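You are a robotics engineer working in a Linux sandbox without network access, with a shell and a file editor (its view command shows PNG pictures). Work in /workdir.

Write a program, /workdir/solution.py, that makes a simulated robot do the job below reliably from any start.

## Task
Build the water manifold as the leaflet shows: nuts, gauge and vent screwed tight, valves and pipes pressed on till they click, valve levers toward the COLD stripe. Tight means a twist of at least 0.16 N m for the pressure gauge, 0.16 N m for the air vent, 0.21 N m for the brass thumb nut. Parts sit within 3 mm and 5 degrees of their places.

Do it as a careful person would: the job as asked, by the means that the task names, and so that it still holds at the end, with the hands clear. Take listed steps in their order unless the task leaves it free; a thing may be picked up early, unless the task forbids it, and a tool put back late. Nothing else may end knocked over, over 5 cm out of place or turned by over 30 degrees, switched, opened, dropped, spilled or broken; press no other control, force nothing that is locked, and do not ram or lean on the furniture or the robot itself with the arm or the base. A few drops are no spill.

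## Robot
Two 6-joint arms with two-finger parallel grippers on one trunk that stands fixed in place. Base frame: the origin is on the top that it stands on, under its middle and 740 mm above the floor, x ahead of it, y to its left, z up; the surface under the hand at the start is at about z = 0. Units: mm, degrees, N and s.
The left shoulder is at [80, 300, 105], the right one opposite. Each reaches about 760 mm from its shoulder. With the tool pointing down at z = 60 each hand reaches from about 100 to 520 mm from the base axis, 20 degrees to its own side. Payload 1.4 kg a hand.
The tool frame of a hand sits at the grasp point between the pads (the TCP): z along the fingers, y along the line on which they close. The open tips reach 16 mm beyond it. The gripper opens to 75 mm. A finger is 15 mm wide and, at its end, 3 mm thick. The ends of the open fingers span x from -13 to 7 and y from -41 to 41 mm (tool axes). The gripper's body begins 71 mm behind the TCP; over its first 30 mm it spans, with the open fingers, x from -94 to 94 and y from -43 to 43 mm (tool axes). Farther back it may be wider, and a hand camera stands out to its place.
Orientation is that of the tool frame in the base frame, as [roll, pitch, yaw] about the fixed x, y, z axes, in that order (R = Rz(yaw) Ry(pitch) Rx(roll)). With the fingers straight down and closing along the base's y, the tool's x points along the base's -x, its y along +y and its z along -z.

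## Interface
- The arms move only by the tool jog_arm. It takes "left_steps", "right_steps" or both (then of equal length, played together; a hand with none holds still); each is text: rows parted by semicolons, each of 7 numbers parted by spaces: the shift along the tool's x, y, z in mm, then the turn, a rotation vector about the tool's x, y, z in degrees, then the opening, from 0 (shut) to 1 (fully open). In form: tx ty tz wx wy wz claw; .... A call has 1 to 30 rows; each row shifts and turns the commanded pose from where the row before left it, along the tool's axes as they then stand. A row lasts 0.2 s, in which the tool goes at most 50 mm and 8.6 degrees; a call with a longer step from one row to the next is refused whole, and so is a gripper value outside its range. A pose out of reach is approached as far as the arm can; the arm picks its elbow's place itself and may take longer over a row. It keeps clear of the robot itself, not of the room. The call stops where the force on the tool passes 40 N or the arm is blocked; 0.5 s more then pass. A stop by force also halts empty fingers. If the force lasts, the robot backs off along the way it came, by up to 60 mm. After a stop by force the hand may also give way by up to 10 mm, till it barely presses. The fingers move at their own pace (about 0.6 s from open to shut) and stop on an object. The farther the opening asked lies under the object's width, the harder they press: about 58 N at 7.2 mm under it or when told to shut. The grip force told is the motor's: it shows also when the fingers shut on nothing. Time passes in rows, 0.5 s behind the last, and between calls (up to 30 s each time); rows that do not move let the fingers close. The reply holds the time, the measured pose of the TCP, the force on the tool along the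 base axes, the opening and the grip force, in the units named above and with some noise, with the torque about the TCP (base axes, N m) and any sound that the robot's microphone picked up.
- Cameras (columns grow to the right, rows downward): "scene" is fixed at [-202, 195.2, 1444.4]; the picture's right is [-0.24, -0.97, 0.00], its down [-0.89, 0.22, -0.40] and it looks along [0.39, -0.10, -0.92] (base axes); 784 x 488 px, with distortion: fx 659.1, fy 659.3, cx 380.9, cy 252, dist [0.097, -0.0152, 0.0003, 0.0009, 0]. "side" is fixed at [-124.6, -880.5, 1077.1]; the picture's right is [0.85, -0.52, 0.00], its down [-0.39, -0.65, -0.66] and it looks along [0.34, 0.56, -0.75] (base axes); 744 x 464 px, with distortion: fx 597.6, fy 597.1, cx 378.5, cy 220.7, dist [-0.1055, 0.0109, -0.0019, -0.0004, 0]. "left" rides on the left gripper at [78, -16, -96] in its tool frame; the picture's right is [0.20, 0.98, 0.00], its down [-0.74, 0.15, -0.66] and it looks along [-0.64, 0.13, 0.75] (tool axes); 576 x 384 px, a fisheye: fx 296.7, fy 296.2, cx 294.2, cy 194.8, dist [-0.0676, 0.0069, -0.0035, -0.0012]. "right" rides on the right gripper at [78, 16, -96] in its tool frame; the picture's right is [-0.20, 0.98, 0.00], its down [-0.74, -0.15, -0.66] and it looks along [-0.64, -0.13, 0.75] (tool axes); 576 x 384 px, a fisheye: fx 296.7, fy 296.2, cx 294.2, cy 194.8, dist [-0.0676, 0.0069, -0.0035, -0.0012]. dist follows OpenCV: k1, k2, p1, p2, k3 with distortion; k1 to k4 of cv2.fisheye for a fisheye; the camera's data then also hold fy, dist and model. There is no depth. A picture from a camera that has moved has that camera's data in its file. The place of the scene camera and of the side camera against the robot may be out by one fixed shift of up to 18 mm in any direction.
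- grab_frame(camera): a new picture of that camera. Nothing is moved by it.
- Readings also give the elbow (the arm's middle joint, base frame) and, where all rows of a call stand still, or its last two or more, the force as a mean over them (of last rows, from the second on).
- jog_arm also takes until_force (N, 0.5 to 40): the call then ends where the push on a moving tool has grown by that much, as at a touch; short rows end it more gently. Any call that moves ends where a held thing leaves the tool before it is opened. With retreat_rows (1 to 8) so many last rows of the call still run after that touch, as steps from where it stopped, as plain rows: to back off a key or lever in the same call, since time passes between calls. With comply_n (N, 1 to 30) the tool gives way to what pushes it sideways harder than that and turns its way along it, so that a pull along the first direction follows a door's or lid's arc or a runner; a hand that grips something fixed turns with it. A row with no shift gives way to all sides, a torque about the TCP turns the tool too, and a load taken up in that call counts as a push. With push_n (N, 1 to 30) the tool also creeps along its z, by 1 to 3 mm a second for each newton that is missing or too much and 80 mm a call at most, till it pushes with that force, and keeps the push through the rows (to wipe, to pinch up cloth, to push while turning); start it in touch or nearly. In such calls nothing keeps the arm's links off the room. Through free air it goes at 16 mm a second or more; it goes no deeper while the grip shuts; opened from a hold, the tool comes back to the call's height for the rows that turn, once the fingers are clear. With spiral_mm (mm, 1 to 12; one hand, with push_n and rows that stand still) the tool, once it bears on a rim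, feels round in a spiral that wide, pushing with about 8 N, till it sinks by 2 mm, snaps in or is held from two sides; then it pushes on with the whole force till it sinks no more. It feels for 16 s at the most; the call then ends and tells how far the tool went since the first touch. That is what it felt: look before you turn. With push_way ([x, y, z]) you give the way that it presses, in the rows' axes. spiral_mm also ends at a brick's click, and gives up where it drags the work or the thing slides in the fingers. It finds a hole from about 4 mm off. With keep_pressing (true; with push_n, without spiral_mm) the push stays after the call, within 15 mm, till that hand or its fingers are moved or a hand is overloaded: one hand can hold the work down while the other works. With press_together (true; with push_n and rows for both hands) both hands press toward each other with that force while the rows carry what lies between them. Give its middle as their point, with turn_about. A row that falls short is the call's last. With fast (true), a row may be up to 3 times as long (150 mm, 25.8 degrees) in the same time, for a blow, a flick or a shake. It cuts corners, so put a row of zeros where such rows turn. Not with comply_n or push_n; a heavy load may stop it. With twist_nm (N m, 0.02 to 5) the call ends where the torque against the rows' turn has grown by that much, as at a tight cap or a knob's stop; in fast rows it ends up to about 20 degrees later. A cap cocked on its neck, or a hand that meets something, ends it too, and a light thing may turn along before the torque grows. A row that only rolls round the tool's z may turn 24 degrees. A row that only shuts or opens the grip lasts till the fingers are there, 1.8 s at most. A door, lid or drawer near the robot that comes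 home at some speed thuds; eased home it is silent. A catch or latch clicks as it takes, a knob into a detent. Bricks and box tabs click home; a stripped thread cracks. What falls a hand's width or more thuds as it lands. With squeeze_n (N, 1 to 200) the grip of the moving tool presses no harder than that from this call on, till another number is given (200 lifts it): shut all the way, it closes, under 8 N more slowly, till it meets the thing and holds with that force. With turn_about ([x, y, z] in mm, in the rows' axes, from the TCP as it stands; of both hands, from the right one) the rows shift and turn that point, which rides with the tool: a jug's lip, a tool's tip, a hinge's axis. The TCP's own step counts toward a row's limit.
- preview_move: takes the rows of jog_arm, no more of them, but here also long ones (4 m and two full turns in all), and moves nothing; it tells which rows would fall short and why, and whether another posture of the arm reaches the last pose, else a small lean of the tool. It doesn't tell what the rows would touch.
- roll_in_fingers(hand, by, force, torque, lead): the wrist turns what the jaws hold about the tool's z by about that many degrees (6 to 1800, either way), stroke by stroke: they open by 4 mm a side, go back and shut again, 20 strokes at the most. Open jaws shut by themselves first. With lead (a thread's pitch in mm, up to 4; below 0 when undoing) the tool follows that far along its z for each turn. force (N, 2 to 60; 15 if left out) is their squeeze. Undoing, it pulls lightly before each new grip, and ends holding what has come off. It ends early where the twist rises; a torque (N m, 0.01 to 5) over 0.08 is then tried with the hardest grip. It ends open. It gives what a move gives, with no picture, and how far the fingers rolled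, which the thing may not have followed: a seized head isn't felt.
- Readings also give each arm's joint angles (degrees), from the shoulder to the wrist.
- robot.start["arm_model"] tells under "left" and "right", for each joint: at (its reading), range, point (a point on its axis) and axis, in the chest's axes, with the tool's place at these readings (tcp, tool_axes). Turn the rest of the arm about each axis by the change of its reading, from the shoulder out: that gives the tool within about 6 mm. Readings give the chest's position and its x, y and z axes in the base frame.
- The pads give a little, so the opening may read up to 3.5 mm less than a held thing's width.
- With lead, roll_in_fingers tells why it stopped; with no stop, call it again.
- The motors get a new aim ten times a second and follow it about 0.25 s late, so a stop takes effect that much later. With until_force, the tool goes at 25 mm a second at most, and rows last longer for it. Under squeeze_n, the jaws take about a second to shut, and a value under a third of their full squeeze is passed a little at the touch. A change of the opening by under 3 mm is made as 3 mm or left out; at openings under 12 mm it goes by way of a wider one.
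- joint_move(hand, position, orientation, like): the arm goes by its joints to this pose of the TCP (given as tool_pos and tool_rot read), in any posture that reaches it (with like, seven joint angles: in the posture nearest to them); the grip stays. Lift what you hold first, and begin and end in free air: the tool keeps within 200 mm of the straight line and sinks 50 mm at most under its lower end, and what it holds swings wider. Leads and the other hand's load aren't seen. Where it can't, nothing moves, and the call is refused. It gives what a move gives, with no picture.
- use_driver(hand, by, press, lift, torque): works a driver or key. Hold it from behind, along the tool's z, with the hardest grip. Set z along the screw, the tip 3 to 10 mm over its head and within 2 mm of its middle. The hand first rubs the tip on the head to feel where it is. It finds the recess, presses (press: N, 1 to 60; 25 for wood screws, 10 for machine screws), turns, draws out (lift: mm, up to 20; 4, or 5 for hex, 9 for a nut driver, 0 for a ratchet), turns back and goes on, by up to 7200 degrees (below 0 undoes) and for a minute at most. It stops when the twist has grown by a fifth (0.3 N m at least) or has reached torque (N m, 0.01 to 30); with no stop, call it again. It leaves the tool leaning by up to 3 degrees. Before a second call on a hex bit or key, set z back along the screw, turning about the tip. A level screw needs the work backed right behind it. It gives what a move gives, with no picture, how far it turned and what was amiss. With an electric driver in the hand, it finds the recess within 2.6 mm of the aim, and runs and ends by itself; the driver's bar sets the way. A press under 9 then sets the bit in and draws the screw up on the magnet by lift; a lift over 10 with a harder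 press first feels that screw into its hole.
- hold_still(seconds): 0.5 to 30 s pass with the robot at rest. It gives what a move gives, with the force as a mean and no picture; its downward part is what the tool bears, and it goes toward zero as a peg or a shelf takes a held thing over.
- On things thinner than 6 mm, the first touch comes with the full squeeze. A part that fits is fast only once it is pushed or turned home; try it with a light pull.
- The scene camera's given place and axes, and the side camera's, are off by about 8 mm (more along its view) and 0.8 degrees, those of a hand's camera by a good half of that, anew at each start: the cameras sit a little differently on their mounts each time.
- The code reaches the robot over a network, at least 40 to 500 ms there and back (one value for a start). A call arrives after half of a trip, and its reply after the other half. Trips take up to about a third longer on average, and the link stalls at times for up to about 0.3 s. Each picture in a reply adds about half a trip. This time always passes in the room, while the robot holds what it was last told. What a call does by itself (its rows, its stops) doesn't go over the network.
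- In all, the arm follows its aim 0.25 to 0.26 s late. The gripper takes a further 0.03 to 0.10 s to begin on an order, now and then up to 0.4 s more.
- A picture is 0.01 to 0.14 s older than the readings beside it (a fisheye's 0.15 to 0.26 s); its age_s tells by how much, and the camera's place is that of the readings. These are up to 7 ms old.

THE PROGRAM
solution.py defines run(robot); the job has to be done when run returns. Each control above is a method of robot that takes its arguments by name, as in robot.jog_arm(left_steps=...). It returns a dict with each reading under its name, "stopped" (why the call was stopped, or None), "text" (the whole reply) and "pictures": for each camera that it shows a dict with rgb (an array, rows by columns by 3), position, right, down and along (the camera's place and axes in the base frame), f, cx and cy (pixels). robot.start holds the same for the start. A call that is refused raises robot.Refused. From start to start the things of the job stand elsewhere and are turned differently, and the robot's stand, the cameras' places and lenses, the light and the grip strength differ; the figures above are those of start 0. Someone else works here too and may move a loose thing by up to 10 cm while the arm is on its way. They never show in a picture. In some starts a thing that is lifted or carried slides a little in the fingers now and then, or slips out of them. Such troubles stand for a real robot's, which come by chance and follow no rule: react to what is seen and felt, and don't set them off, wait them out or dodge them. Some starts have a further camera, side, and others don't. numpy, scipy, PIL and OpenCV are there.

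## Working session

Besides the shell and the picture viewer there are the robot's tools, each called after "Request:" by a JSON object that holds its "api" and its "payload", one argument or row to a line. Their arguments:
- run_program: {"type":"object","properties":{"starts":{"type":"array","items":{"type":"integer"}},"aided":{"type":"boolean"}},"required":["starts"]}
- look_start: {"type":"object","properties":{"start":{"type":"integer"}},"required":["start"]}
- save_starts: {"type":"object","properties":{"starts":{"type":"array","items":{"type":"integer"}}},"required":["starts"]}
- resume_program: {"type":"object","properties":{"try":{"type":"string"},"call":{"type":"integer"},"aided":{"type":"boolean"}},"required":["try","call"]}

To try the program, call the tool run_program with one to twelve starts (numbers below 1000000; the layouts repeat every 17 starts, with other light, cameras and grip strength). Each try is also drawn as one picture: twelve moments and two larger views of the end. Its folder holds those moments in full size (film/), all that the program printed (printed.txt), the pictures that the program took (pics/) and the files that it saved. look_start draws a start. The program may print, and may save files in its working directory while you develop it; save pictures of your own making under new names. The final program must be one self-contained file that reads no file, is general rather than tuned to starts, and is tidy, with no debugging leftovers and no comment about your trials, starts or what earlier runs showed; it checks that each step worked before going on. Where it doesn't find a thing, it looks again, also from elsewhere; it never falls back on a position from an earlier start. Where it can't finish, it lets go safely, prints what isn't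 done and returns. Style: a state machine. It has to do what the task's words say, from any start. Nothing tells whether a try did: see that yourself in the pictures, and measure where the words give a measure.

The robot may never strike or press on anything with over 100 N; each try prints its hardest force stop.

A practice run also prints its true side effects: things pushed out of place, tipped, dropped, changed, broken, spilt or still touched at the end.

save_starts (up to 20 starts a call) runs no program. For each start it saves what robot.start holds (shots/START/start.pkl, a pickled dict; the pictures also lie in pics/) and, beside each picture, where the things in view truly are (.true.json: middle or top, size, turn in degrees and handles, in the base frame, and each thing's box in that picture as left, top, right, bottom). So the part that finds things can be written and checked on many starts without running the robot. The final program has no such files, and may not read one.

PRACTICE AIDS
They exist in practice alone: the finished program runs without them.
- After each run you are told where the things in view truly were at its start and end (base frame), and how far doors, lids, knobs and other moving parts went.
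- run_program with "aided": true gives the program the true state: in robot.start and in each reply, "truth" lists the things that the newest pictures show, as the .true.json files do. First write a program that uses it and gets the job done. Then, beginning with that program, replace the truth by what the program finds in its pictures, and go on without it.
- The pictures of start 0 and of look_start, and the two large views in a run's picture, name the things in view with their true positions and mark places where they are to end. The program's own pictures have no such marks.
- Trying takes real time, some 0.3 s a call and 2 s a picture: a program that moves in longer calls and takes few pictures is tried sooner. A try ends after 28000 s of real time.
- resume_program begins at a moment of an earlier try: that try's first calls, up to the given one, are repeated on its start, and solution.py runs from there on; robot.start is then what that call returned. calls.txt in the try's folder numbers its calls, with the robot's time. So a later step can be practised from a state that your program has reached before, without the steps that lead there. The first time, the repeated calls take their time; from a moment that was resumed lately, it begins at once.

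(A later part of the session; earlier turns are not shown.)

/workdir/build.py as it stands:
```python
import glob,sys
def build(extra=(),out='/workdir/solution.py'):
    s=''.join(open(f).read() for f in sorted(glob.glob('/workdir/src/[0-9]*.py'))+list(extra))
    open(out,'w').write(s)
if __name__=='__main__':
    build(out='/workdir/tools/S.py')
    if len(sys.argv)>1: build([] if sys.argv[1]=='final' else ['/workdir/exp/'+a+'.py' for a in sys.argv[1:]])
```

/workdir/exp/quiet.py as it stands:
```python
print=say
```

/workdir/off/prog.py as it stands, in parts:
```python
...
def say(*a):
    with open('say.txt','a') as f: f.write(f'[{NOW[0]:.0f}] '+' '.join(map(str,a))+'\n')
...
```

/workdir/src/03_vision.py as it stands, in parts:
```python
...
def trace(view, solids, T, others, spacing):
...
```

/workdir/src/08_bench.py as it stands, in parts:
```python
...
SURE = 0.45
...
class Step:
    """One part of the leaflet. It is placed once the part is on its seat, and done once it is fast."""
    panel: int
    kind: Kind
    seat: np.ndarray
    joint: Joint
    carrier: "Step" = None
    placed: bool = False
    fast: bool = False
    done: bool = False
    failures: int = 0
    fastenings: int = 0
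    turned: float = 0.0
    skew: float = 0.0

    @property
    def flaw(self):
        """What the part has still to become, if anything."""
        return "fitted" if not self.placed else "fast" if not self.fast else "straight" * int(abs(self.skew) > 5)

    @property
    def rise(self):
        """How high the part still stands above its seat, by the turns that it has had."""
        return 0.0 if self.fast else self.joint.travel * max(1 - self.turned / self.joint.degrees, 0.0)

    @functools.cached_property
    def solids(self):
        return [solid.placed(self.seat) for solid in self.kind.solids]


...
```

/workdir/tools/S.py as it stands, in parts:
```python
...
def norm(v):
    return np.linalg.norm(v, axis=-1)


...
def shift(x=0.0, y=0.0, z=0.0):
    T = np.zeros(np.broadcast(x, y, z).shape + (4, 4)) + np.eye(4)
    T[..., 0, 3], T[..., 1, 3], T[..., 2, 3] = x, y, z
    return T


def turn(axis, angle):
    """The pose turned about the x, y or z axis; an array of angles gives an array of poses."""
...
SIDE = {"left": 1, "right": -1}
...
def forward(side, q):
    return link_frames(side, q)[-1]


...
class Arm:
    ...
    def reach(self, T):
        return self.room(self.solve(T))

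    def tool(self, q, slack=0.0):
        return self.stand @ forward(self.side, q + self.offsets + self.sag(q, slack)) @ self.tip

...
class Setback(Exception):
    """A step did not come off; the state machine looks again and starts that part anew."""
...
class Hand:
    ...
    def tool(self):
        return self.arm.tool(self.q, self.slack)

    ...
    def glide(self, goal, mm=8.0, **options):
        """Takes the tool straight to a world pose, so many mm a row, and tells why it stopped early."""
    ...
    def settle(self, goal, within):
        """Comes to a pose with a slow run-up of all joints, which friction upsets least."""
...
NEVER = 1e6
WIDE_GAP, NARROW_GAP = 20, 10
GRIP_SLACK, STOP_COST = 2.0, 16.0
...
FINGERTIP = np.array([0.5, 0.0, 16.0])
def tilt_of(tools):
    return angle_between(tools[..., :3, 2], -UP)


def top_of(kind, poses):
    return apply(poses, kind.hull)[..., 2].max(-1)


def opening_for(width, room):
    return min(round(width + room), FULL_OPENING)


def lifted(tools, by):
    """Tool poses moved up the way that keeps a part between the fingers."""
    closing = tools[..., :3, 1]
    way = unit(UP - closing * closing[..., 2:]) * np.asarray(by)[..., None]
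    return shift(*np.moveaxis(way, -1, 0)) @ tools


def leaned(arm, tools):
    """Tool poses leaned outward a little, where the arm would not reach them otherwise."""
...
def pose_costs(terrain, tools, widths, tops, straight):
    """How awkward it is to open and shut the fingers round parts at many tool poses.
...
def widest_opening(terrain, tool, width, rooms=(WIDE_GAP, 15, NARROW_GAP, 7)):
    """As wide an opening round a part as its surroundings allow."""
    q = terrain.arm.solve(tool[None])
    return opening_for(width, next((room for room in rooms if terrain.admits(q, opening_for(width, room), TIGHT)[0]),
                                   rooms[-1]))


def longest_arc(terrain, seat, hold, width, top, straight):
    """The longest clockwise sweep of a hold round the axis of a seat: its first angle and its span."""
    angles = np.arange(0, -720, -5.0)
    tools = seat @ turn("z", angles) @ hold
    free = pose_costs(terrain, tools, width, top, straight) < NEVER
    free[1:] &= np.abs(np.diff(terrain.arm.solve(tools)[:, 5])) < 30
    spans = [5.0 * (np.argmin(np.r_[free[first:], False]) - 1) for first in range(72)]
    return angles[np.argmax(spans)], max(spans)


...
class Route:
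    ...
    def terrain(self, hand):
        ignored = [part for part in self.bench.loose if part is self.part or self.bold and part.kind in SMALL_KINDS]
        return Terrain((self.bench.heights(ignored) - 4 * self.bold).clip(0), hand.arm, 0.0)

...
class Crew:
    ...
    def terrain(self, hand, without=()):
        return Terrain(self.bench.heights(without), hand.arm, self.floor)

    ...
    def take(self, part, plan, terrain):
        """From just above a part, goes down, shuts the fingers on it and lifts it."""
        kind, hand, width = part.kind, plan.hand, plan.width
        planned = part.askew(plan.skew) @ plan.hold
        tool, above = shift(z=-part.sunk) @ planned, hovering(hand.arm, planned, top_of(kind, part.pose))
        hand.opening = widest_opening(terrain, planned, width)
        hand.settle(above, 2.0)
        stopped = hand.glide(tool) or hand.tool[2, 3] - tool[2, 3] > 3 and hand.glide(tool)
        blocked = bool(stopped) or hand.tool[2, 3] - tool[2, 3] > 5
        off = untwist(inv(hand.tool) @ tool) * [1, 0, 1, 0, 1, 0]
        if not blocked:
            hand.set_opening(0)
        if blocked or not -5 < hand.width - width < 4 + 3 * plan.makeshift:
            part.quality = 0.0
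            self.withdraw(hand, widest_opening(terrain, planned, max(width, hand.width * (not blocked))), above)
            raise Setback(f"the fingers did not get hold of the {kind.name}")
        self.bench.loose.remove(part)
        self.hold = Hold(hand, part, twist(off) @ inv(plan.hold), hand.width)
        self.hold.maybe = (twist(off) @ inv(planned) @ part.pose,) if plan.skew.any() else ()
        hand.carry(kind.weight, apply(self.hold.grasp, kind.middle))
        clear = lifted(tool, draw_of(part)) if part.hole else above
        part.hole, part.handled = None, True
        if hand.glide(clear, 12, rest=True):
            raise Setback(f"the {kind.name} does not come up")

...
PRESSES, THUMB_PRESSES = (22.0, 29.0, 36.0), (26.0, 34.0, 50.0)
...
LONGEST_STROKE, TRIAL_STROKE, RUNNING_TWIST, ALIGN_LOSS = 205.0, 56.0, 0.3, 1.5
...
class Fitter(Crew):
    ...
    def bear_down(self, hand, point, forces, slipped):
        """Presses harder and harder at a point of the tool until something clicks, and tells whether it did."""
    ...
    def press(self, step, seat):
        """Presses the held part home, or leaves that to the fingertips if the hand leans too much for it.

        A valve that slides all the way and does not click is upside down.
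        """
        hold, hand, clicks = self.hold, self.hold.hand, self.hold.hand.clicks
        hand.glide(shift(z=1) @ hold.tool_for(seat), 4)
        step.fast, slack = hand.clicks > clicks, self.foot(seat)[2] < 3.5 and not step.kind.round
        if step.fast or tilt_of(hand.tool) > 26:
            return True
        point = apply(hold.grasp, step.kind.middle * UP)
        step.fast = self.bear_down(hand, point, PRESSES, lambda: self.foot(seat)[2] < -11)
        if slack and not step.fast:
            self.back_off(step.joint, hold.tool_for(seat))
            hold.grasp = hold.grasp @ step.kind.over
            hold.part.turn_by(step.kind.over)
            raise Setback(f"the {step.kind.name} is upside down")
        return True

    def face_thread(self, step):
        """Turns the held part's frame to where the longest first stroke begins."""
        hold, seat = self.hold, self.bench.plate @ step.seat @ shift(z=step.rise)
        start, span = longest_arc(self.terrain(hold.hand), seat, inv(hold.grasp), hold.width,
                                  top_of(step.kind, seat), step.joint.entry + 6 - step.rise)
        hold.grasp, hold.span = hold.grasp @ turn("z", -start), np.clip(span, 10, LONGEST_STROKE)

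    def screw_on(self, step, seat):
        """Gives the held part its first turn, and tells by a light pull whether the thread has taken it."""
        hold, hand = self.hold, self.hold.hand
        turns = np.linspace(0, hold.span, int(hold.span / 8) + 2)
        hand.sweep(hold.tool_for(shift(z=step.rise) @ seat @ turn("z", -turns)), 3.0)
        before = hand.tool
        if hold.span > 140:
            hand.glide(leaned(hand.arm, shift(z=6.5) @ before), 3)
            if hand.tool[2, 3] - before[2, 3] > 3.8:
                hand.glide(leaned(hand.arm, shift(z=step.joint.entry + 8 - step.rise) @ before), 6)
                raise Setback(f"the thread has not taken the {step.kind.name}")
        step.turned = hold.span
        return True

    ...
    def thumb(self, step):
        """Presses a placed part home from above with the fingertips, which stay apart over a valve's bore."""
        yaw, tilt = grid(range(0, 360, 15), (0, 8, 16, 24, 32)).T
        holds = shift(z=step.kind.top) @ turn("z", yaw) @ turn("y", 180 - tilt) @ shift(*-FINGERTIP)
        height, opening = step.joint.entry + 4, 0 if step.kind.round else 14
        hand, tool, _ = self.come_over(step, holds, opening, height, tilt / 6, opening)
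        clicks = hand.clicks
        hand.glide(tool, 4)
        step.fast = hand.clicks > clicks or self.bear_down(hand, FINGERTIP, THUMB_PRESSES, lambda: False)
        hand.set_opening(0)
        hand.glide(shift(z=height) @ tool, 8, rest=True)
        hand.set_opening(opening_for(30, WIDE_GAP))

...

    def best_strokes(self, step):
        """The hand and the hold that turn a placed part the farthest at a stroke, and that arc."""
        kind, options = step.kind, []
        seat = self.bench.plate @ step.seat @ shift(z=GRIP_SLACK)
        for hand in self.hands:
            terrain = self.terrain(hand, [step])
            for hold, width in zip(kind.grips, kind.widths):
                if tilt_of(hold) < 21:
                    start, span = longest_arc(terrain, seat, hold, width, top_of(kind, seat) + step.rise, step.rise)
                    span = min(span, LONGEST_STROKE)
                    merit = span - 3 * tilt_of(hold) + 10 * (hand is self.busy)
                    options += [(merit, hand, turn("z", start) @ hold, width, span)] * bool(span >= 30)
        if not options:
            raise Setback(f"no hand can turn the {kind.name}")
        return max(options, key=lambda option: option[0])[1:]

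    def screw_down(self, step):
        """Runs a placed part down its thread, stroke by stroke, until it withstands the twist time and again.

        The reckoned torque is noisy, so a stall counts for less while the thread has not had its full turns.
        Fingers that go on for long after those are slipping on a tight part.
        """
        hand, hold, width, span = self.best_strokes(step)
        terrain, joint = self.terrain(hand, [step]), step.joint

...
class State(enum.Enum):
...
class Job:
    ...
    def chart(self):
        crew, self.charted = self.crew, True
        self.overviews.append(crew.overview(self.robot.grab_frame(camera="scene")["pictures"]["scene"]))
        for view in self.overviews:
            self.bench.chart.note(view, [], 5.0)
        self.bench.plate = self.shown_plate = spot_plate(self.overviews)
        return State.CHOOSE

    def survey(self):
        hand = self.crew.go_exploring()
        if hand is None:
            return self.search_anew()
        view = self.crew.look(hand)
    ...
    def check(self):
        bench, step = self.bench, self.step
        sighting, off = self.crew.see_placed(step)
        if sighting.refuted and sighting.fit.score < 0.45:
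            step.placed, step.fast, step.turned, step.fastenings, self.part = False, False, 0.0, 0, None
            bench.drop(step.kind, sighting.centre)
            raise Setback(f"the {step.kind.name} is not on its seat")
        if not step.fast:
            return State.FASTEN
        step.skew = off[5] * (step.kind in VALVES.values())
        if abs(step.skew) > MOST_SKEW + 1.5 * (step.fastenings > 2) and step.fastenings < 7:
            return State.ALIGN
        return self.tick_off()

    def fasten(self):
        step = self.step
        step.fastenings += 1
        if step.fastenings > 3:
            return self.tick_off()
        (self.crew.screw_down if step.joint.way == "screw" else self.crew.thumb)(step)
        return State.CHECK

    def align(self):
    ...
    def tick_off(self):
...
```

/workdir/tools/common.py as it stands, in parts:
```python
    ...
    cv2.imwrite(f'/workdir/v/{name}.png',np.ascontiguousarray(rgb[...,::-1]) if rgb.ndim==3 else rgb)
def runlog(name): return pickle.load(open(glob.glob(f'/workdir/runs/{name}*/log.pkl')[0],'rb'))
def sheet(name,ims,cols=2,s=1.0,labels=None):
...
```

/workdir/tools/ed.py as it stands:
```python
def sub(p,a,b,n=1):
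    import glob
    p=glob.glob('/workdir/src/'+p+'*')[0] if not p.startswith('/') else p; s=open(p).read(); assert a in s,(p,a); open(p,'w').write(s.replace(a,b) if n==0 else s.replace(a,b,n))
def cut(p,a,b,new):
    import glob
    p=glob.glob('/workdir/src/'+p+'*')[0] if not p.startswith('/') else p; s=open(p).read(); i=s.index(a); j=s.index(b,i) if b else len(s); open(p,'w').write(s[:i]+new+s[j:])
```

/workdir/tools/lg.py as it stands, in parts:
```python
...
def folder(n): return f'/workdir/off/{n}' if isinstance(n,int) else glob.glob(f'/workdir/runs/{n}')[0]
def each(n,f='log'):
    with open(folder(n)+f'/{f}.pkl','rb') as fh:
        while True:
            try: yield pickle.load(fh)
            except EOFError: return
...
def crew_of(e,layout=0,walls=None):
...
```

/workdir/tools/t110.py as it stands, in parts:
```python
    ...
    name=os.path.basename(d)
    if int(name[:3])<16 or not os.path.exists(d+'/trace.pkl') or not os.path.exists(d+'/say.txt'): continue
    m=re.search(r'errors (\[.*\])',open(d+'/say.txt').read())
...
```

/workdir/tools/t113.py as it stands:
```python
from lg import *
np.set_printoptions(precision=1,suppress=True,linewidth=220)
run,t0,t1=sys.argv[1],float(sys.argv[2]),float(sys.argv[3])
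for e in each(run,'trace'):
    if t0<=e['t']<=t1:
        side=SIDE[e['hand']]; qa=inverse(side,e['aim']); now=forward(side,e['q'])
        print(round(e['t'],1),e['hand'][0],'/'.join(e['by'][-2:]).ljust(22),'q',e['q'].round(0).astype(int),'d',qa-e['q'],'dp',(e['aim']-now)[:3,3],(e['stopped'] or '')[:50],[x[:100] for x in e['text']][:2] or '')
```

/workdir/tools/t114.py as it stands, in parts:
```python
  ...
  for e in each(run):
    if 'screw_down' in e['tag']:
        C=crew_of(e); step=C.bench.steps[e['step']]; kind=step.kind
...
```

```bash
cd /workdir/tools; cat > e30.py <<'EOF'
from ed import *
# roomier arcs for screwing, more tries, another hand on retries
sub('09','''def longest_arc(terrain, seat, hold, width, top, straight):
    """The longest clockwise sweep of a hold round the axis of a seat: its first angle and its span."""
    angles = np.arange(0, -720, -5.0)
    tools = seat @ turn("z", angles) @ hold
    free = pose_costs(terrain, tools, width, top, straight) < NEVER
''','''def longest_arc(terrain, seat, hold, width, top, straight, room=0.0):
    """The longest clockwise sweep of a hold round the axis of a seat: its first angle and its span."""
    angles = np.arange(0, -720, -5.0)
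    tools = seat @ turn("z", angles) @ hold
    free = pose_costs(terrain, tools, width, top, straight) < NEVER
    free &= terrain.arm.reach(lifted(tools, straight)) > room
''')
cut('11','    def best_strokes(self, step):','    def screw_down','''    def best_strokes(self, step):
        """The hand and the hold that turn a placed part the farthest at a stroke, and that arc.

        The joints are to keep well off their limits if they can. After two attempts the other hand is favoured.
        """
        kind, seat = step.kind, self.bench.plate @ step.seat @ shift(z=GRIP_SLACK)
        top, favour = top_of(kind, seat) + step.rise, 10 if step.fastenings < 3 else -30
        terrains = {hand: self.terrain(hand, [step]) for hand in self.hands}
        for room, shortest in ((5.0, 70), (0.0, 30)):
            options = []
            for hand, (hold, width) in itertools.product(self.hands, zip(kind.grips, kind.widths)):
                if tilt_of(hold) < 21:
                    start, span = longest_arc(terrains[hand], seat, hold, width, top, step.rise, room)
                    span = min(span, LONGEST_STROKE)
                    merit = span - 4 * tilt_of(hold) + favour * (hand is self.busy)
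                    options += [(merit, hand, turn("z", start) @ hold, width, span)] * bool(span >= shortest)
            if options:
                return max(options, key=lambda option: option[0])[1:]
        raise Setback(f"no hand can turn the {kind.name}")

''')
sub('12','''        step = self.step
        step.fastenings += 1
        if step.fastenings > 3:
            return self.tick_off()
        (self.crew.screw_down if step.joint.way == "screw" else self.crew.thumb)(step)
''','''        step = self.step
        skill, tries = (self.crew.screw_down, 8) if step.joint.way == "screw" else (self.crew.thumb, 4)
        step.fastenings += 1
        if step.fastenings > tries:
            return self.tick_off()
        skill(step)
''')
# light pull
sub('11','''            raise Setback(f"the {step.kind.name} is upside down")
        return True
''','''            raise Setback(f"the {step.kind.name} is upside down")
        step.snug = not step.fast and not step.kind.round and self.withstands_pull()
        return True

    def withstands_pull(self):
        """Whether the held part stays down under a light pull."""
        hand = self.hold.hand
        before = hand.tool
        hand.glide(leaned(hand.arm, shift(z=6.5) @ before), 3)
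        return hand.tool[2, 3] - before[2, 3] <= 3.8
''')
sub('11','''        if hold.span > 140:
            hand.glide(leaned(hand.arm, shift(z=6.5) @ before), 3)
            if hand.tool[2, 3] - before[2, 3] > 3.8:
                hand.glide(leaned(hand.arm, shift(z=step.joint.entry + 8 - step.rise) @ before), 6)
                raise Setback(f"the thread has not taken the {step.kind.name}")
''','''        if hold.span > 140 and not self.withstands_pull():
            hand.glide(leaned(hand.arm, shift(z=step.joint.entry + 8 - step.rise) @ before), 6)
            raise Setback(f"the thread has not taken the {step.kind.name}")
''')
sub('11','''        """Presses a placed part home from above with the fingertips, which stay apart over a valve's bore."""
''','''        """Presses a placed part home from above with the fingertips, which stay apart over a valve's bore.

        A part that has withstood a pull and does not click now either has clicked home unheard.
        """
''')
sub('11','''        step.fast = hand.clicks > clicks or self.bear_down(hand, FINGERTIP, THUMB_PRESSES, lambda: False)
''','''        step.fast = hand.clicks > clicks or self.bear_down(hand, FINGERTIP, THUMB_PRESSES, lambda: False)
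        step.fast |= step.snug and step.fastenings > 1
''')
sub('08','''    fast: bool = False
    done''','''    snug: bool = False
    fast: bool = False
    done''')
# inspection fallback
sub('12','''            return State.CHOOSE
        if part.failures % 3 == 2 and not part.hole:
''','''            return State.CHOOSE
        if part.quality >= SURE and part.kind is self.step.kind and self.step.failures > 2:
            self.inspected.add(part)
            return State.PICK
        if part.failures % 3 == 2 and not part.hole:
''')
# narrower fingers on every other retry
sub('10','''        hand.opening = widest_opening(terrain, planned, width)
        hand.settle(above, 2.0)
''','''        hand.opening = widest_opening(terrain, planned, width)
        if part.failures % 2 and not plan.makeshift:
            hand.opening = min(hand.opening, opening_for(width, NARROW_GAP + 2))
        hand.settle(above, 2.0)
''')
EOF
python e30.py; cd ..; python build.py; grep -n "Step(" src/08_bench.py | head; cd tools; cat > t115.py <<'EOF'
from lg import *
import time
for run in sys.argv[1:]:
  if not os.path.exists(folder(run)+'/log.pkl'): continue
  for e in each(run):
    if 'screw_down' in e['tag']:
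        C=crew_of(e); step=C.bench.steps[e['step']]; step.fastenings=1; t=time.time()
        r=C.best_strokes(step)
        said=[l for l in open(folder(run)+'/say.txt') if 'strokes' in l and float(l[1:l.index(']')])<=e['t']+.5][-1].split('strokes')[1].strip()
        print(run,int(e['t']),step.kind.name,r[0].name,'tilt',round(tilt_of(r[1])),'span',r[3],'| was',said,round(time.time()-t,1))
EOF
python t115.py $(cd ../runs; ls -d 022_*)
```

```text
143:    bars = {colour: Step(2, BARS[colour], shift(0, y, 13.7), Joint("lay", 27, 11, 19.5, 2.0, bias=0.6))
145:    clamps = [Step(3, CLAMP, shift(x, 0, 41.8), Joint("lay", 25, 11, 16.5, 1.3, bias=2.5 * np.sign(x))) for x in ends]
146:    nuts = [Step(4, NUT, shift(x, 0, 53.8), Joint("screw", 13, 4, 8.2, 1.3, 0.36, 2190, 7.4)) for x in ends]
148:    fittings = [Step(5, kind, shift(NIPPLE_X, y, 48), nipple, bars[colour])
150:    valves = [Step(6 + (colour == BLUE), VALVES[colour], shift(x, y, 48), Joint("press", 19.5, 7, 13.5, 2.5),
152:    pipes = [Step(8, PIPES[valve.kind.solids[1].colour], shift(z=35) @ valve.seat, Joint("press", 21, 8, 13.5, 1.5),
022_start340 364 nut left tilt 0 span 205.0 | was left tilt 0 span 205.0 0.1
022_start340 591 nut right tilt 0 span 205.0 | was right tilt 0 span 205.0 0.1
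022_start340 797 gauge right tilt 0 span 205.0 | was right tilt 0 span 205.0 0.2
022_start340 999 vent right tilt 0 span 205.0 | was right tilt 0 span 205.0 0.2
022_start341 515 nut left tilt 0 span 205.0 | was left tilt 0 span 205.0 0.1
022_start341 757 nut right tilt 0 span 205.0 | was right tilt 0 span 205.0 0.2
022_start341 964 gauge right tilt 0 span 205.0 | was right tilt 0 span 205.0 0.2
022_start341 1152 vent left tilt 5 span 205.0 | was left tilt 0 span 205.0 0.2
022_start342 509 nut left tilt 0 span 205.0 | was left tilt 0 span 205.0 0.1
022_start342 777 nut right tilt 0 span 205.0 | was right tilt 0 span 205.0 0.2
022_start342 986 gauge right tilt 0 span 205.0 | was right tilt 0 span 205.0 0.2
022_start342 1186 vent right tilt 5 span 205.0 | was right tilt 0 span 205.0 0.2
022_start343 458 nut right tilt 0 span 205.0 | was right tilt 0 span 205.0 0.1
022_start343 673 nut right tilt 20 span 70.0 | was right tilt 0 span 60.0 0.1
022_start343 939 gauge right tilt 0 span 205.0 | was right tilt 0 span 205.0 0.1
022_start343 1132 vent right tilt 0 span 205.0 | was right tilt 0 span 205.0 0.1
022_start344 454 nut left tilt 0 span 205.0 | was left tilt 0 span 205.0 0.2
022_start344 651 nut right tilt 0 span 205.0 | was right tilt 0 span 205.0 0.2
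022_start344 865 gauge right tilt 0 span 205.0 | was right tilt 0 span 205.0 0.3
022_start344 1026 vent left tilt 10 span 155.0 | was left tilt 5 span 205.0 0.1
022_start345 419 nut left tilt 10 span 115.0 | was left tilt 10 span 145.0 0.1
022_start345 458 nut left tilt 10 span 120.0 | was left tilt 10 span 150.0 0.1
022_start345 469 nut left tilt 20 span 150.0 | was left tilt 20 span 160.0 0.2
022_start345 660 nut right tilt 0 span 205.0 | was right tilt 0 span 205.0 0.2
022_start345 872 gauge right tilt 0 span 205.0 | was right tilt 0 span 205.0 0.2
022_start345 1080 vent left tilt 0 span 205.0 | was left tilt 0 span 205.0 0.2
022_start347 413 nut right tilt 5 span 205.0 | was right tilt 0 span 205.0 0.1
022_start347 625 nut right tilt 0 span 205.0 | was right tilt 0 span 205.0 0.1
022_start347 837 gauge right tilt 0 span 205.0 | was right tilt 0 span 205.0 0.2
022_start347 1041 vent right tilt 0 span 205.0 | was right tilt 0 span 205.0 0.2
022_start349 482 nut left tilt 0 span 205.0 | was left tilt 0 span 205.0 0.2
022_start349 667 nut left tilt 0 span 205.0 | was left tilt 0 span 205.0 0.2
022_start349 1116 vent left tilt 0 span 205.0 | was left tilt 0 span 205.0 0.1
022_start352 439 nut left tilt 0 span 205.0 | was left tilt 0 span 205.0 0.1
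022_start352 644 nut right tilt 0 span 205.0 | was right tilt 0 span 205.0 0.1
022_start352 875 gauge right tilt 0 span 205.0 | was right tilt 0 span 205.0 0.2
022_start352 1091 vent right tilt 0 span 205.0 | was right tilt 0 span 205.0 0.2
022_start353 333 nut right tilt 0 span 205.0 | was right tilt 0 span 205.0 0.1
022_start353 566 nut left tilt 0 span 205.0 | was left tilt 0 span 205.0 0.2
022_start353 783 gauge right tilt 0 span 205.0 | was right tilt 0 span 205.0 0.3
022_start353 970 vent right tilt 0 span 205.0 | was right tilt 0 span 205.0 0.2
022_start355 344 nut left tilt 0 span 205.0 | was left tilt 0 span 205.0 0.1
022_start355 544 nut right tilt 0 span 205.0 | was right tilt 0 span 205.0 0.2
022_start355 769 gauge right tilt 0 span 205.0 | was right tilt 0 span 205.0 0.2
022_start355 907 vent right tilt 0 span 205.0 | was right tilt 0 span 205.0 0.2
022_start356 648 nut left tilt 0 span 205.0 | was left tilt 0 span 205.0 0.2
022_start356 857 nut right tilt 0 span 205.0 | was right tilt 0 span 205.0 0.1
022_start356 1077 gauge right tilt 0 span 205.0 | was right tilt 0 span 205.0 0.2
022_start356 1289 vent right tilt 0 span 205.0 | was right tilt 0 span 205.0 0.2
```

```bash
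cd /workdir/tools; cat > e31.py <<'EOF'
from ed import *
cut('11','    def best_strokes(self, step):','    def screw_down','''    def best_strokes(self, step):
        """The hand and the hold that turn a placed part the farthest at a stroke, and that arc.

        It counts for much that the joints keep well off their limits. After two attempts the other hand is favoured.
        """
        kind, seat, options = step.kind, self.bench.plate @ step.seat @ shift(z=GRIP_SLACK), []
        top, favour = top_of(kind, seat) + step.rise, 10 if step.fastenings < 3 else -30
        for hand in self.hands:
            terrain = self.terrain(hand, [step])
            for (hold, width), room in itertools.product(zip(kind.grips, kind.widths), (0.0, 5.0)):
                if tilt_of(hold) < 21:
                    start, span = longest_arc(terrain, seat, hold, width, top, step.rise, room)
                    span = min(span, LONGEST_STROKE)
                    merit = span + 9 * room - 4 * tilt_of(hold) + favour * (hand is self.busy)
                    options += [(merit, hand, turn("z", start) @ hold, width, span)] * bool(span >= 30)
        if not options:
            raise Setback(f"no hand can turn the {kind.name}")
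        return max(options, key=lambda option: option[0])[1:]

''')
sub('12','''            step.placed, step.fast, step.turned, step.fastenings, self.part = False, False, 0.0, 0, None
''','''            step.placed = step.snug = step.fast = False
            step.turned, step.fastenings, self.part = 0.0, 0, None
''')
EOF
python e31.py; cd ..; python build.py; cd tools; python t115.py $(cd ../runs; ls -d 022_*) | awk '{ if ($4!=$11 || $6!=$13 || $8!=$15) print }'; awk -F'[][]' '$2>=640 && $2<=900' ../runs/022_start343/say.txt | grep -E "stroke|##" | cut -c1-150 | head -n 50
```

```text
022_start341 1152 vent left tilt 5 span 205.0 | was left tilt 0 span 205.0 0.3
022_start342 1186 vent right tilt 5 span 205.0 | was right tilt 0 span 205.0 0.3
022_start345 419 nut left tilt 10 span 115.0 | was left tilt 10 span 145.0 0.2
022_start345 458 nut left tilt 10 span 120.0 | was left tilt 10 span 150.0 0.2
022_start345 469 nut left tilt 20 span 150.0 | was left tilt 20 span 160.0 0.2
022_start347 413 nut right tilt 5 span 205.0 | was right tilt 0 span 205.0 0.2
[664]    stroke lag 0.8 off [-0.5, 0.2, -1.4] w 26.6 turned 0 M 0.06 {} 
[667]    strokes right tilt 0 span 60.0
[680]    stroke lag 1.4 off [-0.4, 0.4, -0.4] w 25.2 turned 60 M 0.06 {'twist_nm': 0.3} 
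[685]    stroke lag 1.2 off [0.0, 0.4, 0.4] w 26.3 turned 119 M 0.09 {'twist_nm': 0.3} 
[690]    stroke lag 1.0 off [-0.1, 0.3, 0.5] w 26.6 turned 177 M 0.08 {'twist_nm': 0.3} 
[696]    stroke lag 1.3 off [0.4, 0.7, 0.8] w 25.2 turned 237 M 0.08 {'twist_nm': 0.3} 
[702]    stroke lag 1.4 off [0.2, 0.3, 0.4] w 26.3 turned 295 M 0.04 {'twist_nm': 0.3} 
[707]    stroke lag 1.0 off [0.7, 0.7, 1.6] w 26.6 turned 354 M 0.05 {'twist_nm': 0.3} 
[713]    stroke lag 1.3 off [1.4, 1.4, 1.2] w 24.8 turned 413 M 0.06 {'twist_nm': 0.3} 
[718]    stroke lag 1.2 off [1.1, 0.3, 1.3] w 25.9 turned 472 M 0.08 {'twist_nm': 0.3} 
[723]    stroke lag 1.4 off [1.2, 1.0, 1.9] w 26.6 turned 531 M 0.11 {'twist_nm': 0.3} 
[729]    stroke lag 1.1 off [0.7, 0.1, 2.0] w 25.9 turned 589 M 0.05 {'twist_nm': 0.3} 
[734]    stroke lag 1.0 off [0.9, 0.7, 2.4] w 24.8 turned 648 M 0.08 {'twist_nm': 0.3} 
[739]    stroke lag 1.1 off [0.2, 0.3, 2.6] w 26.6 turned 707 M 0.07 {'twist_nm': 0.3} 
[745]    stroke lag 1.1 off [0.3, 0.6, 2.6] w 26.6 turned 766 M 0.07 {'twist_nm': 0.3} 
[750]    stroke lag 1.2 off [0.6, 0.4, 2.3] w 24.8 turned 825 M 0.05 {'twist_nm': 0.3} 
[756]    stroke lag 1.2 off [0.3, 0.1, 3.3] w 26.3 turned 884 M 0.06 {'twist_nm': 0.3} 
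[761]    stroke lag 1.3 off [0.9, 0.0, 3.1] w 26.6 turned 943 M 0.07 {'twist_nm': 0.3} 
[766]    stroke lag 1.0 off [1.1, 0.5, 2.7] w 24.8 turned 1002 M 0.06 {'twist_nm': 0.3} 
[772]    stroke lag 0.9 off [-0.2, -0.3, 3.4] w 26.3 turned 1060 M 0.03 {'twist_nm': 0.3} 
[777]    stroke lag 1.0 off [0.4, 0.4, 3.3] w 26.6 turned 1120 M 0.07 {'twist_nm': 0.3} 
[783]    stroke lag 1.2 off [1.0, 0.4, 4.0] w 24.8 turned 1179 M 0.1 {'twist_nm': 0.3} 
[788]    stroke lag 1.2 off [2.0, 1.2, 3.8] w 24.8 turned 1237 M 0.05 {'twist_nm': 0.3} 
[793]    stroke lag 1.1 off [-0.3, -0.3, 3.6] w 26.6 turned 1296 M 0.13 {'twist_nm': 0.3} 
[799]    stroke lag 1.3 off [-0.1, -0.1, 3.7] w 26.6 turned 1355 M 0.1 {'twist_nm': 0.3} 
[804]    stroke lag 0.9 off [-0.4, -0.4, 4.6] w 24.8 turned 1414 M 0.09 {'twist_nm': 0.3} 
[809]    stroke lag 0.9 off [0.1, 0.6, 4.9] w 26.3 turned 1473 M 0.04 {'twist_nm': 0.3} 
[815]    stroke lag 1.2 off [0.3, 0.8, 4.4] w 26.6 turned 1532 M 0.11 {'twist_nm': 0.3} 
[820]    stroke lag 0.8 off [0.9, 0.3, 5.1] w 24.8 turned 1591 M 0.1 {'twist_nm': 0.3} 
[826]    stroke lag 1.0 off [0.5, -0.1, 4.6] w 24.8 turned 1650 M 0.11 {'twist_nm': 0.3} 
[831]    stroke lag 1.1 off [0.1, -0.1, 5.4] w 26.6 turned 1709 M 0.09 {'twist_nm': 0.3} 
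[837]    stroke lag 0.8 off [0.0, 0.1, 5.2] w 26.6 turned 1768 M 0.09 {'twist_nm': 0.3} 
[842]    stroke lag 1.1 off [0.2, 0.3, 6.0] w 24.8 turned 1827 M 0.06 {'twist_nm': 0.3} 
[848]    stroke lag 0.8 off [1.9, 0.7, 5.7] w 24.8 turned 1886 M 0.12 {'twist_nm': 0.3} 
[853]    stroke lag 0.9 off [0.4, 0.4, 6.1] w 26.6 turned 1945 M 0.05 {'twist_nm': 0.3} 
[858]    stroke lag 0.8 off [2.0, 0.6, 7.1] w 25.2 turned 2005 M 0.09 {'twist_nm': 0.3} 
[864]    stroke lag 1.0 off [1.1, -0.3, 5.9] w 24.8 turned 2064 M 0.07 {'twist_nm': 0.3} 
[869]    stroke lag 1.1 off [-0.0, 0.7, 6.7] w 26.6 turned 2123 M 0.11 {'twist_nm': 0.3} 
[882]    ! ['screw_down', 'stroke', 'sweep'] stopped in row 28 (right hand): the torque grew by the amount asked; the commanded pose is now the measur
[882]    stroke lag 5.0 off [1.4, 0.7, 6.8] w 24.8 turned 2164 M 0.01 {'twist_nm': 0.36} stopped in row 28 (right hand): the torque grew by the amoun
[888]    ! ['screw_down', 'stroke', 'sweep'] stopped in row 7 (right hand): the torque grew by the amount asked; the commanded pose is now the measure
[888]    stroke lag 48.2 off [-2.7, -0.0, -0.4] w 24.8 turned 2215 M -0.06 {'twist_nm': 0.36} stopped in row 7 (right hand): the torque grew by the am
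[894]    ! ['screw_down', 'stroke', 'sweep'] stopped in row 7 (right hand): the torque grew by the amount asked; the commanded pose is now the measure
[894]    stroke lag 47.3 off [-2.9, -0.3, -0.6] w 24.8 turned 2223 M 0.0 {'twist_nm': 0.36} stopped in row 7 (right hand): the torque grew by the amou
[900]    ! ['screw_down', 'stroke', 'sweep'] stopped in row 8 (right hand): the torque grew by the amount asked; the commanded pose is now the measure
[900]    stroke lag 46.5 off [-2.9, -0.2, -0.3] w 24.8 turned 2231 M -0.02 {'twist_nm': 0.36} stopped in row 8 (right hand): the torque grew by the am
```

```bash
cd /workdir/tools; python t113.py 022_start343 660 720 | cut -c1-200; python t113.py 022_start343 850 910 | cut -c1-200
```

```text
660.8 r peck/glide             q [-19 -25 135  68  93  28] d [-0.3  0.2  0.9 -0.7  0.1  0.1] dp [-1.6 -0.3 -4.4]  
663.5 r screw_on/sweep         q [-29 -34 139  72  93  78] d [-0.2 -0.1 -0.3  0.3 -0.1  0.4] dp [ 0.5 -0.2  1.5]  
664.5 r withdraw/relax         q [-28 -34 139  72  93  78] d [-0.1  0.  -0.   0.  -0.1 -0.1] dp [0.  0.  0.2]  
665.5 r withdraw/set_opening   q [-28 -34 139  72  93  78] d [-0.2  0.  -0.   0.  -0.1 -0.1] dp [ 0.  -0.1  0.2]  
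667.2 r withdraw/glide         q [-28 -34 135  77  93  78] d [-0.1 -0.3 -0.6  0.1 -0.1 -0.1] dp [ 1.6 -0.8  3. ]  
673.1 r go/follow              q [  9 -36 131  79  90 -84] d [ 0.3  0.1  0.4  0.4  0.4 -0.4] dp [-2.5 -1.1 -1.6]  
675.5 r screw_down/settle      q [ 10 -33 134  78  92 -83] d [ 0.6  0.4  0.4 -0.4  0.7  0.6] dp [ 0.1 -0.8 -1.9]  
676.8 r screw_down/glide       q [ 10 -34 138  73  92 -83] d [ 0.3 -0.4  0.4 -0.3  0.5  0.4] dp [-0.2 -0.8 -0.7]  
679.7 r stroke/sweep           q [  1 -24 134  69  93 -33] d [-0.4 -0.2 -0.  -0.2 -0.1  0.8] dp [ 0.4 -0.2  0.4]  
682.2 r screw_down/sweep       q [ 10 -34 138  73  92 -83] d [ 0.3  0.   0.2 -0.1  0.2  0.2] dp [-0.4  0.  -0.8]  
685.0 r stroke/sweep           q [  1 -24 134  69  93 -33] d [-0.5 -0.1  0.1 -0.2 -0.2  0.6] dp [-0.  -0.2 -0.5]  
687.5 r screw_down/sweep       q [ 10 -34 138  73  92 -82] d [ 0.1 -0.1  0.2 -0.1  0.2 -0.2] dp [ 0.  -0.4 -0.5]  
690.4 r stroke/sweep           q [  1 -25 134  69  93 -33] d [-0.2  0.   0.1 -0.2 -0.   0.6] dp [ 0.2 -0.1 -0.5]  
692.9 r screw_down/sweep       q [ 10 -34 138  73  92 -82] d [-0.1 -0.   0.3 -0.2  0.1 -0.3] dp [-0.2 -0.6 -1. ]  
695.8 r stroke/sweep           q [  1 -25 134  69  93 -33] d [-0.6  0.1  0.1 -0.2 -0.1  0.6] dp [-0.5 -0.6 -0.8]  
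698.6 r screw_down/sweep       q [ 10 -33 138  73  92 -82] d [ 0.  -0.1  0.2 -0.1  0.2 -0. ] dp [-0.3 -0.6 -0.5]  
701.5 r stroke/sweep           q [  1 -25 134  68  93 -33] d [-0.5  0.1  0.  -0.1 -0.2  0.7] dp [-0.2 -0.1 -0.4]  
704.0 r screw_down/sweep       q [ 10 -33 138  73  92 -82] d [-0.1 -0.1  0.5 -0.2  0.2 -0.3] dp [-0.9 -0.9 -2. ]  
706.8 r stroke/sweep           q [  1 -24 134  69  93 -33] d [-0.5 -0.1  0.4 -0.4 -0.1  0.4] dp [-0.7 -0.5 -1.6]  
709.3 r screw_down/sweep       q [ 11 -33 138  73  92 -82] d [-0.2 -0.4  0.5 -0.1  0.2 -0.7] dp [-1.2 -1.4 -1.4]  
712.6 r stroke/sweep           q [  1 -24 134  68  93 -33] d [-0.7 -0.2  0.4 -0.2 -0.1  0.4] dp [-1.4 -1.3 -1.2]  
715.0 r screw_down/sweep       q [ 11 -33 138  73  92 -82] d [-0.1 -0.1  0.5 -0.1  0.2 -0.6] dp [-1.  -1.1 -1.7]  
717.9 r stroke/sweep           q [  1 -24 134  68  93 -33] d [-0.3 -0.1  0.4 -0.2 -0.1  0.7] dp [-1.1 -0.1 -1.4]  
850.1 r screw_down/sweep       q [ 11 -32 138  71  92 -81] d [-0.1 -0.5  1.9 -0.8  0.4 -0.6] dp [-4.2 -2.5 -7.2]  
852.9 r stroke/sweep           q [  2 -23 134  68  93 -32] d [-0.4 -0.2  1.5 -1.6 -0.2  0.3] dp [-0.4 -0.2 -6.1]  
855.4 r screw_down/sweep       q [ 11 -32 138  71  92 -81] d [-0.1 -0.2  1.9 -0.8  0.5 -0.8] dp [-3.7 -2.6 -7.4]  
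858.3 r stroke/sweep           q [  2 -23 133  68  92 -32] d [-0.  -0.1  1.7 -1.5  0.2  0.7] dp [-2.  -0.4 -7.1]  
860.8 r screw_down/sweep       q [ 11 -32 138  71  92 -81] d [ 0.1 -0.4  1.8 -0.6  0.5 -0.7] dp [-4.1 -2.1 -6.8]  
863.7 r stroke/sweep           q [  2 -23 134  67  93 -32] d [-0.1 -0.3  1.5 -1.5 -0.1  0.7] dp [-1.1  0.6 -5.9]  
866.2 r screw_down/sweep       q [ 11 -32 138  71  92 -81] d [ 0.3 -0.4  1.8 -0.8  0.4 -0.4] dp [-4.  -1.5 -7. ]  
868.7 r stroke/sweep           q [  6 -25 135  69  92 -46] d [-0.2 -0.4  1.7 -2.   0.2  0.8] dp [ 0.2 -0.5 -6.6]  
871.0 r screw_down/sweep       q [ 11 -32 138  71  92 -81] d [ 0.2 -0.6  2.2 -0.9  0.5 -0.5] dp [-4.7 -2.  -8. ]  
872.5 r stroke/set_opening     q [ 11 -32 138  73  92 -80] d [-0.  -0.5  2.1 -2.5  0.8 -1.1] dp [ 2.9 -1.9 -7.3]  
882.3 r stroke/sweep           q [  3 -24 134  68  92 -38] d [-0.9  0.1  1.5 -1.9  0.3  4. ] dp [-1.6 -0.7 -6.9] stopped in row 28 (right hand): the torque grew by ['stopped in row 28 (right hand): th
884.8 r screw_down/sweep       q [ 11 -32 140  70  92 -81] d [ 0.1  0.  -0.   0.3  0.   0. ] dp [-1.3 -0.1  0.1]  
885.8 r stroke/set_opening     q [ 11 -32 140  71  92 -81] d [ 0.2 -0.1 -0.  -0.7  0.4 -0.5] dp [3.5 0.2 0.5]  
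888.5 r stroke/sweep           q [ 11 -31 139  70  92 -74] d [-8.3  7.  -3.7 -4.2  0.3 39.7] dp [ 1.1 -2.7 -1.2] stopped in row 7 (right hand): the torque grew by  ['stopped in row 7 (right hand): the
890.4 r screw_down/sweep       q [ 11 -32 140  70  92 -82] d [ 0.5 -0.1  0.   0.   0.2  0.5] dp [-0.3  0.7  0.2]  
891.4 r stroke/set_opening     q [ 11 -32 140  71  92 -81] d [ 0.2 -0.1 -0.  -0.8  0.3  0.1] dp [3.6 0.4 0.7]  
894.1 r stroke/sweep           q [ 10 -30 139  70  92 -74] d [-7.9  6.8 -3.6 -4.2  0.5 39.3] dp [ 1.3 -2.3 -1. ] stopped in row 7 (right hand): the torque grew by  ['stopped in row 7 (right hand): the
896.0 r screw_down/sweep       q [ 11 -32 140  70  92 -82] d [ 0.3  0.  -0.   0.1  0.2  0.4] dp [-0.2  0.3  0.3]  
897.0 r stroke/set_opening     q [ 11 -32 140  71  92 -82] d [ 0.2  0.1 -0.1 -0.9  0.3  0.3] dp [3.7 0.4 0.4]  
899.6 r stroke/sweep           q [ 11 -30 139  70  92 -73] d [-8.   6.7 -3.5 -4.1  0.4 38.3] dp [ 1.3 -2.4 -1.3] stopped in row 8 (right hand): the torque grew by  ['stopped in row 8 (right hand): the
900.6 r withdraw/relax         q [ 11 -30 139  70  92 -73] d [ 0. -0.  0.  0.  0.  0.] dp [-0.1  0.   0. ]  
901.6 r withdraw/set_opening   q [ 10 -30 139  70  92 -73] d [ 0.1 -0.   0.   0.   0.   0.3] dp [-0.3  0.2  0. ]  
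903.1 r withdraw/glide         q [ 11 -30 135  75  92 -73] d [-0.  -0.2 -0.6  0.3 -0.   0.3] dp [1.3 0.4 2.9]  
907.6 r go/follow              q [-40  49  38  70  83 -42] d [-0.5  0.8 -0.5  0.1 -0.3  0.6] dp [-1.6 -2.9 -4.7]  
908.4 r follow/anchor          q [-40  49  38  70  83 -42] d [ 0.  -0.1  0.1 -0.   0.   0. ] dp [-0.1  0.2  0.2]  
```

```bash
cd /workdir/tools; cat > t116.py <<'EOF'
from lg import *
np.set_printoptions(precision=1,suppress=True,linewidth=220)
out=[]
for d in sorted(glob.glob('/workdir/runs/0[12][0-9]_start*')):
    name=os.path.basename(d)
    if name[:3] not in('016','018','019','022') or not os.path.exists(d+'/trace.pkl'): continue
    cur=None
    for e in each(name,'trace'):
        side=SIDE[e['hand']]; dp=(e['aim']-forward(side,e['q']))[:3,3]
        if e['by'][-2:]==['screw_down','glide']: cur=[]; out.append((name,e['t'],cur,e['q']))
        if e['by'][-2:]==['screw_down','sweep'] and cur is not None and not e['stopped']: cur.append(dp)
A=[]
for name,t,cur,q in out:
    if len(cur)>1:
        c=np.array(cur); A.append(np.linalg.norm(c,axis=1).max())
        if A[-1]>4.5: print(name,int(t),len(c),'q',q.round(0).astype(int),'|dp|',np.linalg.norm(c,axis=1)[::max(1,len(c)//12)])
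print(len(A),np.percentile(A,[25,50,75,90,95,99]))
EOF
python t116.py
```

```text
016_start86 767 15 q [  54   15   98   66   88 -112] |dp| [2.2 3.  2.8 3.4 4.5 4.6 5.5 5.7 3.2 1.8 2.8 2.4 2.7 3.7 3.2]
016_start87 641 13 q [  48   13  100   66   90 -111] |dp| [1.3 1.5 2.7 2.3 3.2 3.3 3.2 4.3 3.9 4.8 2.7 2.6 2.5]
016_start89 497 8 q [  7   1 115  68  91 112] |dp| [ 2.1  2.3  3.4  2.6  3.6  4.   3.5 20.7]
016_start89 624 8 q [  7   1 116  66  91 112] |dp| [6.3 2.  1.3 1.9 1.4 1.1 1.8 1.5]
016_start89 966 8 q [  60   24   84   72   91 -112] |dp| [4.4 4.1 3.6 3.8 5.  2.9 3.9 4.7]
016_start90 301 16 q [39 48 44 80 98 72] |dp| [2.7 2.3 1.4 2.5 2.6 4.1 2.8 3.8 4.1 4.  4.3 5.  5.8 3.4 2.2 1.6]
016_start90 512 13 q [  6  -7 121  62  89 115] |dp| [4.  4.  4.1 4.5 3.9 3.2 3.7 4.1 4.7 4.3 3.5 3.3 2.3]
016_start90 701 8 q [ 37  27  79  70  89 110] |dp| [4.2 4.3 3.6 3.5 3.4 4.2 4.7 4.6]
016_start91 814 8 q [  59   24   85   73   89 -114] |dp| [4.2 4.  4.3 5.4 4.1 3.6 4.5 3.1]
016_start91 1006 8 q [ 38  34  67  85  93 113] |dp| [3.5 3.6 3.7 3.9 4.3 4.  3.  4.6]
016_start92 732 8 q [  48  -11  123   68   90 -112] |dp| [2.3 1.8 3.3 3.8 4.8 0.7 0.7 2.2]
016_start92 925 8 q [  31  -19  127   72   90 -113] |dp| [2.3 2.6 3.1 3.6 4.5 1.1 0.7 0.7]
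016_start94 616 16 q [ 50  21  91  69  88 115] |dp| [5.9 6.  6.1 5.  6.3 3.3 3.1 3.7 2.3 2.4 1.5 2.3 2.6 5.8 2.4 2.3]
016_start95 678 13 q [ 33  15  98  69  90 113] |dp| [4.6 4.6 5.1 4.5 4.3 4.1 4.  4.4 3.3 3.6 2.  2.5 2.3]
016_start96 385 17 q [ 22  45  51  86 109  82] |dp| [2.8 1.4 2.1 2.4 2.3 3.4 3.3 2.5 4.2 3.3 2.6 4.7 4.5 4.2 2.  1.2 2.1]
018_start100 294 13 q [ 17   3 113  66  89 112] |dp| [2.6 2.5 3.  2.9 4.2 3.5 3.4 4.4 4.4 4.7 0.5 1.1 1. ]
018_start100 838 7 q [  49   23   82   71   89 -111] |dp| [3.7 3.9 4.3 5.2 2.8 2.9 2.2]
018_start104 1059 8 q [  48   26   79   74   91 -110] |dp| [3.7 3.1 3.5 4.6 5.1 3.6 3.7 4.2]
018_start106 369 13 q [  7   2 114  68  91 111] |dp| [2.2 3.2 3.1 4.  3.7 3.9 4.7 4.6 4.3 4.8 0.6 0.8 1.8]
018_start120 427 13 q [  9  -8 123  66  91 115] |dp| [4.8 4.7 4.9 4.9 5.1 6.  6.4 6.6 7.7 7.2 1.6 3.3 2.2]
018_start126 359 14 q [  22   29   77   73   91 -112] |dp| [4.4 3.8 4.5 4.3 5.6 5.1 5.6 6.8 6.3 7.  6.6 4.2 4.2 5. ]
018_start128 539 13 q [ 51  21  90  69  88 114] |dp| [3.  2.6 2.4 3.4 4.  5.  3.9 4.5 6.6 5.4 4.5 2.9 4.1]
018_start156 730 21 q [  0  -3 124  77  97 -12] |dp| [0.7 0.6 1.1 1.2 1.  1.5 1.4 2.1 2.  1.5 1.7 1.7 2.2 2.4 2.3 3.2 3.4 3.4 5.4 4.8 6. ]
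018_start98 370 13 q [  47   10  104   67   90 -112] |dp| [2.2 2.  2.8 2.1 3.7 3.6 3.2 2.8 3.2 4.8 2.8 2.3 2.3]
018_start98 581 13 q [ 51 -18 129  68  88 110] |dp| [1.4 1.5 1.9 2.7 2.8 3.3 4.1 4.6 4.8 5.1 0.9 0.5 1.2]
018_start99 953 8 q [  43   26   81   72   90 -116] |dp| [3.4 4.4 4.1 5.5 5.3 4.  3.8 3.1]
018_start99 1137 8 q [ 38  33  68  82  96 114] |dp| [3.6 3.7 3.7 3.9 2.6 3.4 4.7 3.8]
019_start206 389 13 q [ 17   1 114  65  89 113] |dp| [2.2 2.6 3.  3.6 4.  4.3 5.1 5.3 6.  6.6 2.2 1.8 1.3]
019_start206 978 8 q [  48   26   80   73   91 -110] |dp| [3.8 4.  3.9 4.4 5.3 3.4 3.7 3.5]
019_start207 533 13 q [   3   20   91   66   93 -115] |dp| [3.6 2.8 3.7 3.5 3.5 3.6 4.3 4.6 4.5 4.2 2.7 3.8 3.7]
019_start207 797 39 q [ 11 -34 139  73  93 -82] |dp| [0.9 1.9 1.5 1.8 2.9 3.4 3.7 4.5 4.4 4.6 5.3 5.2 0.5]
019_start209 346 18 q [39 48 43 80 98 73] |dp| [3.4 2.3 2.9 3.6 3.6 5.1 6.1 4.3 1.1 2.2 1.8 4.1 3.7 3.6 3.9 7.2 2.8 1.7]
019_start209 766 8 q [ 37  27  79  70  89 111] |dp| [4.3 3.9 4.8 4.6 4.5 4.5 5.4 5.3]
019_start209 996 8 q [32 41 53 81 99 91] |dp| [1.8 1.9 3.1 4.1 5.9 2.1 0.8 2.4]
019_start210 453 17 q [  6   2 113  69  89 112] |dp| [3.4 3.8 4.2 4.4 5.3 6.1 5.4 1.9 1.2 1.2 1.5 2.  1.7 1.9 1.4 1.2 1.2]
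019_start210 1156 8 q [ 38  33  68  85  94 113] |dp| [3.1 3.3 3.6 4.6 4.1 3.3 2.7 4. ]
019_start211 459 13 q [  22   29   77   73   91 -113] |dp| [4.  3.9 4.2 4.5 5.1 5.5 6.  5.7 6.6 6.8 3.5 4.2 4.7]
019_start213 608 13 q [ 51  20  91  69  88 115] |dp| [2.6 3.3 3.2 3.7 3.7 4.7 5.  6.4 7.  7.8 3.1 3.6 3.5]
019_start218 1180 8 q [ 38  33  67  82  96 114] |dp| [2.9 3.4 3.1 3.2 4.8 3.2 2.4 2.3]
019_start220 714 13 q [  50    4  111   63   90 -115] |dp| [1.5 2.5 2.6 3.  3.7 3.5 3.8 4.6 4.8 4.9 2.1 2.1 2.5]
022_start340 595 14 q [  47    8  105   65   89 -112] |dp| [1.5 1.8 2.4 2.2 3.  3.2 3.7 3.9 5.3 5.6 7.  1.9 2.6 2.3]
022_start340 801 8 q [  57    9  103   66   89 -112] |dp| [2.5 2.9 2.8 4.4 4.7 2.9 2.8 2.5]
022_start341 761 13 q [  55   14   98   66   88 -112] |dp| [1.1 2.1 3.  3.1 4.8 5.1 6.2 6.9 8.1 8.4 2.8 2.9 3.2]
022_start342 1191 8 q [  48   26   79   74   91 -111] |dp| [3.8 3.7 4.2 4.9 5.2 3.4 3.9 2.9]
022_start343 462 13 q [   3   20   91   66   93 -115] |dp| [3.6 3.2 1.8 1.8 1.9 1.4 1.8 1.7 2.2 2.2 3.9 4.  5.1]
022_start343 676 39 q [ 10 -34 138  73  92 -83] |dp| [0.9 0.9 2.3 3.6 3.8 4.6 5.4 6.  6.1 7.5 7.6 8.2 1.3]
022_start344 458 13 q [  7   2 114  69  91 111] |dp| [1.8 2.5 1.9 4.  3.6 3.7 3.7 4.1 5.8 5.  1.9 0.4 0.9]
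022_start345 424 2 q [39 50 39 81 98 73] |dp| [ 6.6 11. ]
022_start345 476 10 q [ 43  50  40  82 108  82] |dp| [5.7 5.8 6.1 5.1 5.1 5.7 5.1 5.4 5.3 6.4]
022_start345 876 8 q [  45   22   86   68   89 -111] |dp| [2.9 3.6 4.2 3.4 4.5 4.8 4.  3.7]
022_start345 1085 8 q [ 41  22  84  70  89 113] |dp| [3.8 2.9 4.1 4.4 5.3 4.7 4.  5. ]
022_start347 416 14 q [  22   29   77   73   91 -112] |dp| [2.6 2.4 2.2 1.1 1.7 1.2 2.2 2.2 3.3 4.4 3.8 4.3 4.9 4.9]
022_start349 671 13 q [ 51  21  90  69  88 115] |dp| [3.4 3.1 3.2 2.9 3.4 3.1 3.7 3.7 4.  5.3 2.9 3.3 3.3]
022_start352 446 13 q [ 23   0 114  64  90 115] |dp| [2.5 2.9 3.2 3.9 2.9 4.2 3.9 5.5 4.2 4.6 2.2 0.8 1.2]
022_start353 337 13 q [  47   10  103   67   90 -112] |dp| [1.4 2.  1.3 2.5 3.4 4.9 2.9 3.6 2.9 5.  2.5 2.9 2.3]
022_start353 975 8 q [  52   19   90   72   90 -111] |dp| [3.6 3.7 4.3 4.2 5.  2.9 2.6 3.9]
022_start356 652 13 q [ 22  -1 116  65  90 111] |dp| [1.3 2.  1.8 2.5 3.4 3.8 4.3 4.6 5.  4.4 0.6 1.3 0.6]
188 [2.9 3.8 4.8 5.8 6.7 9.7]
```

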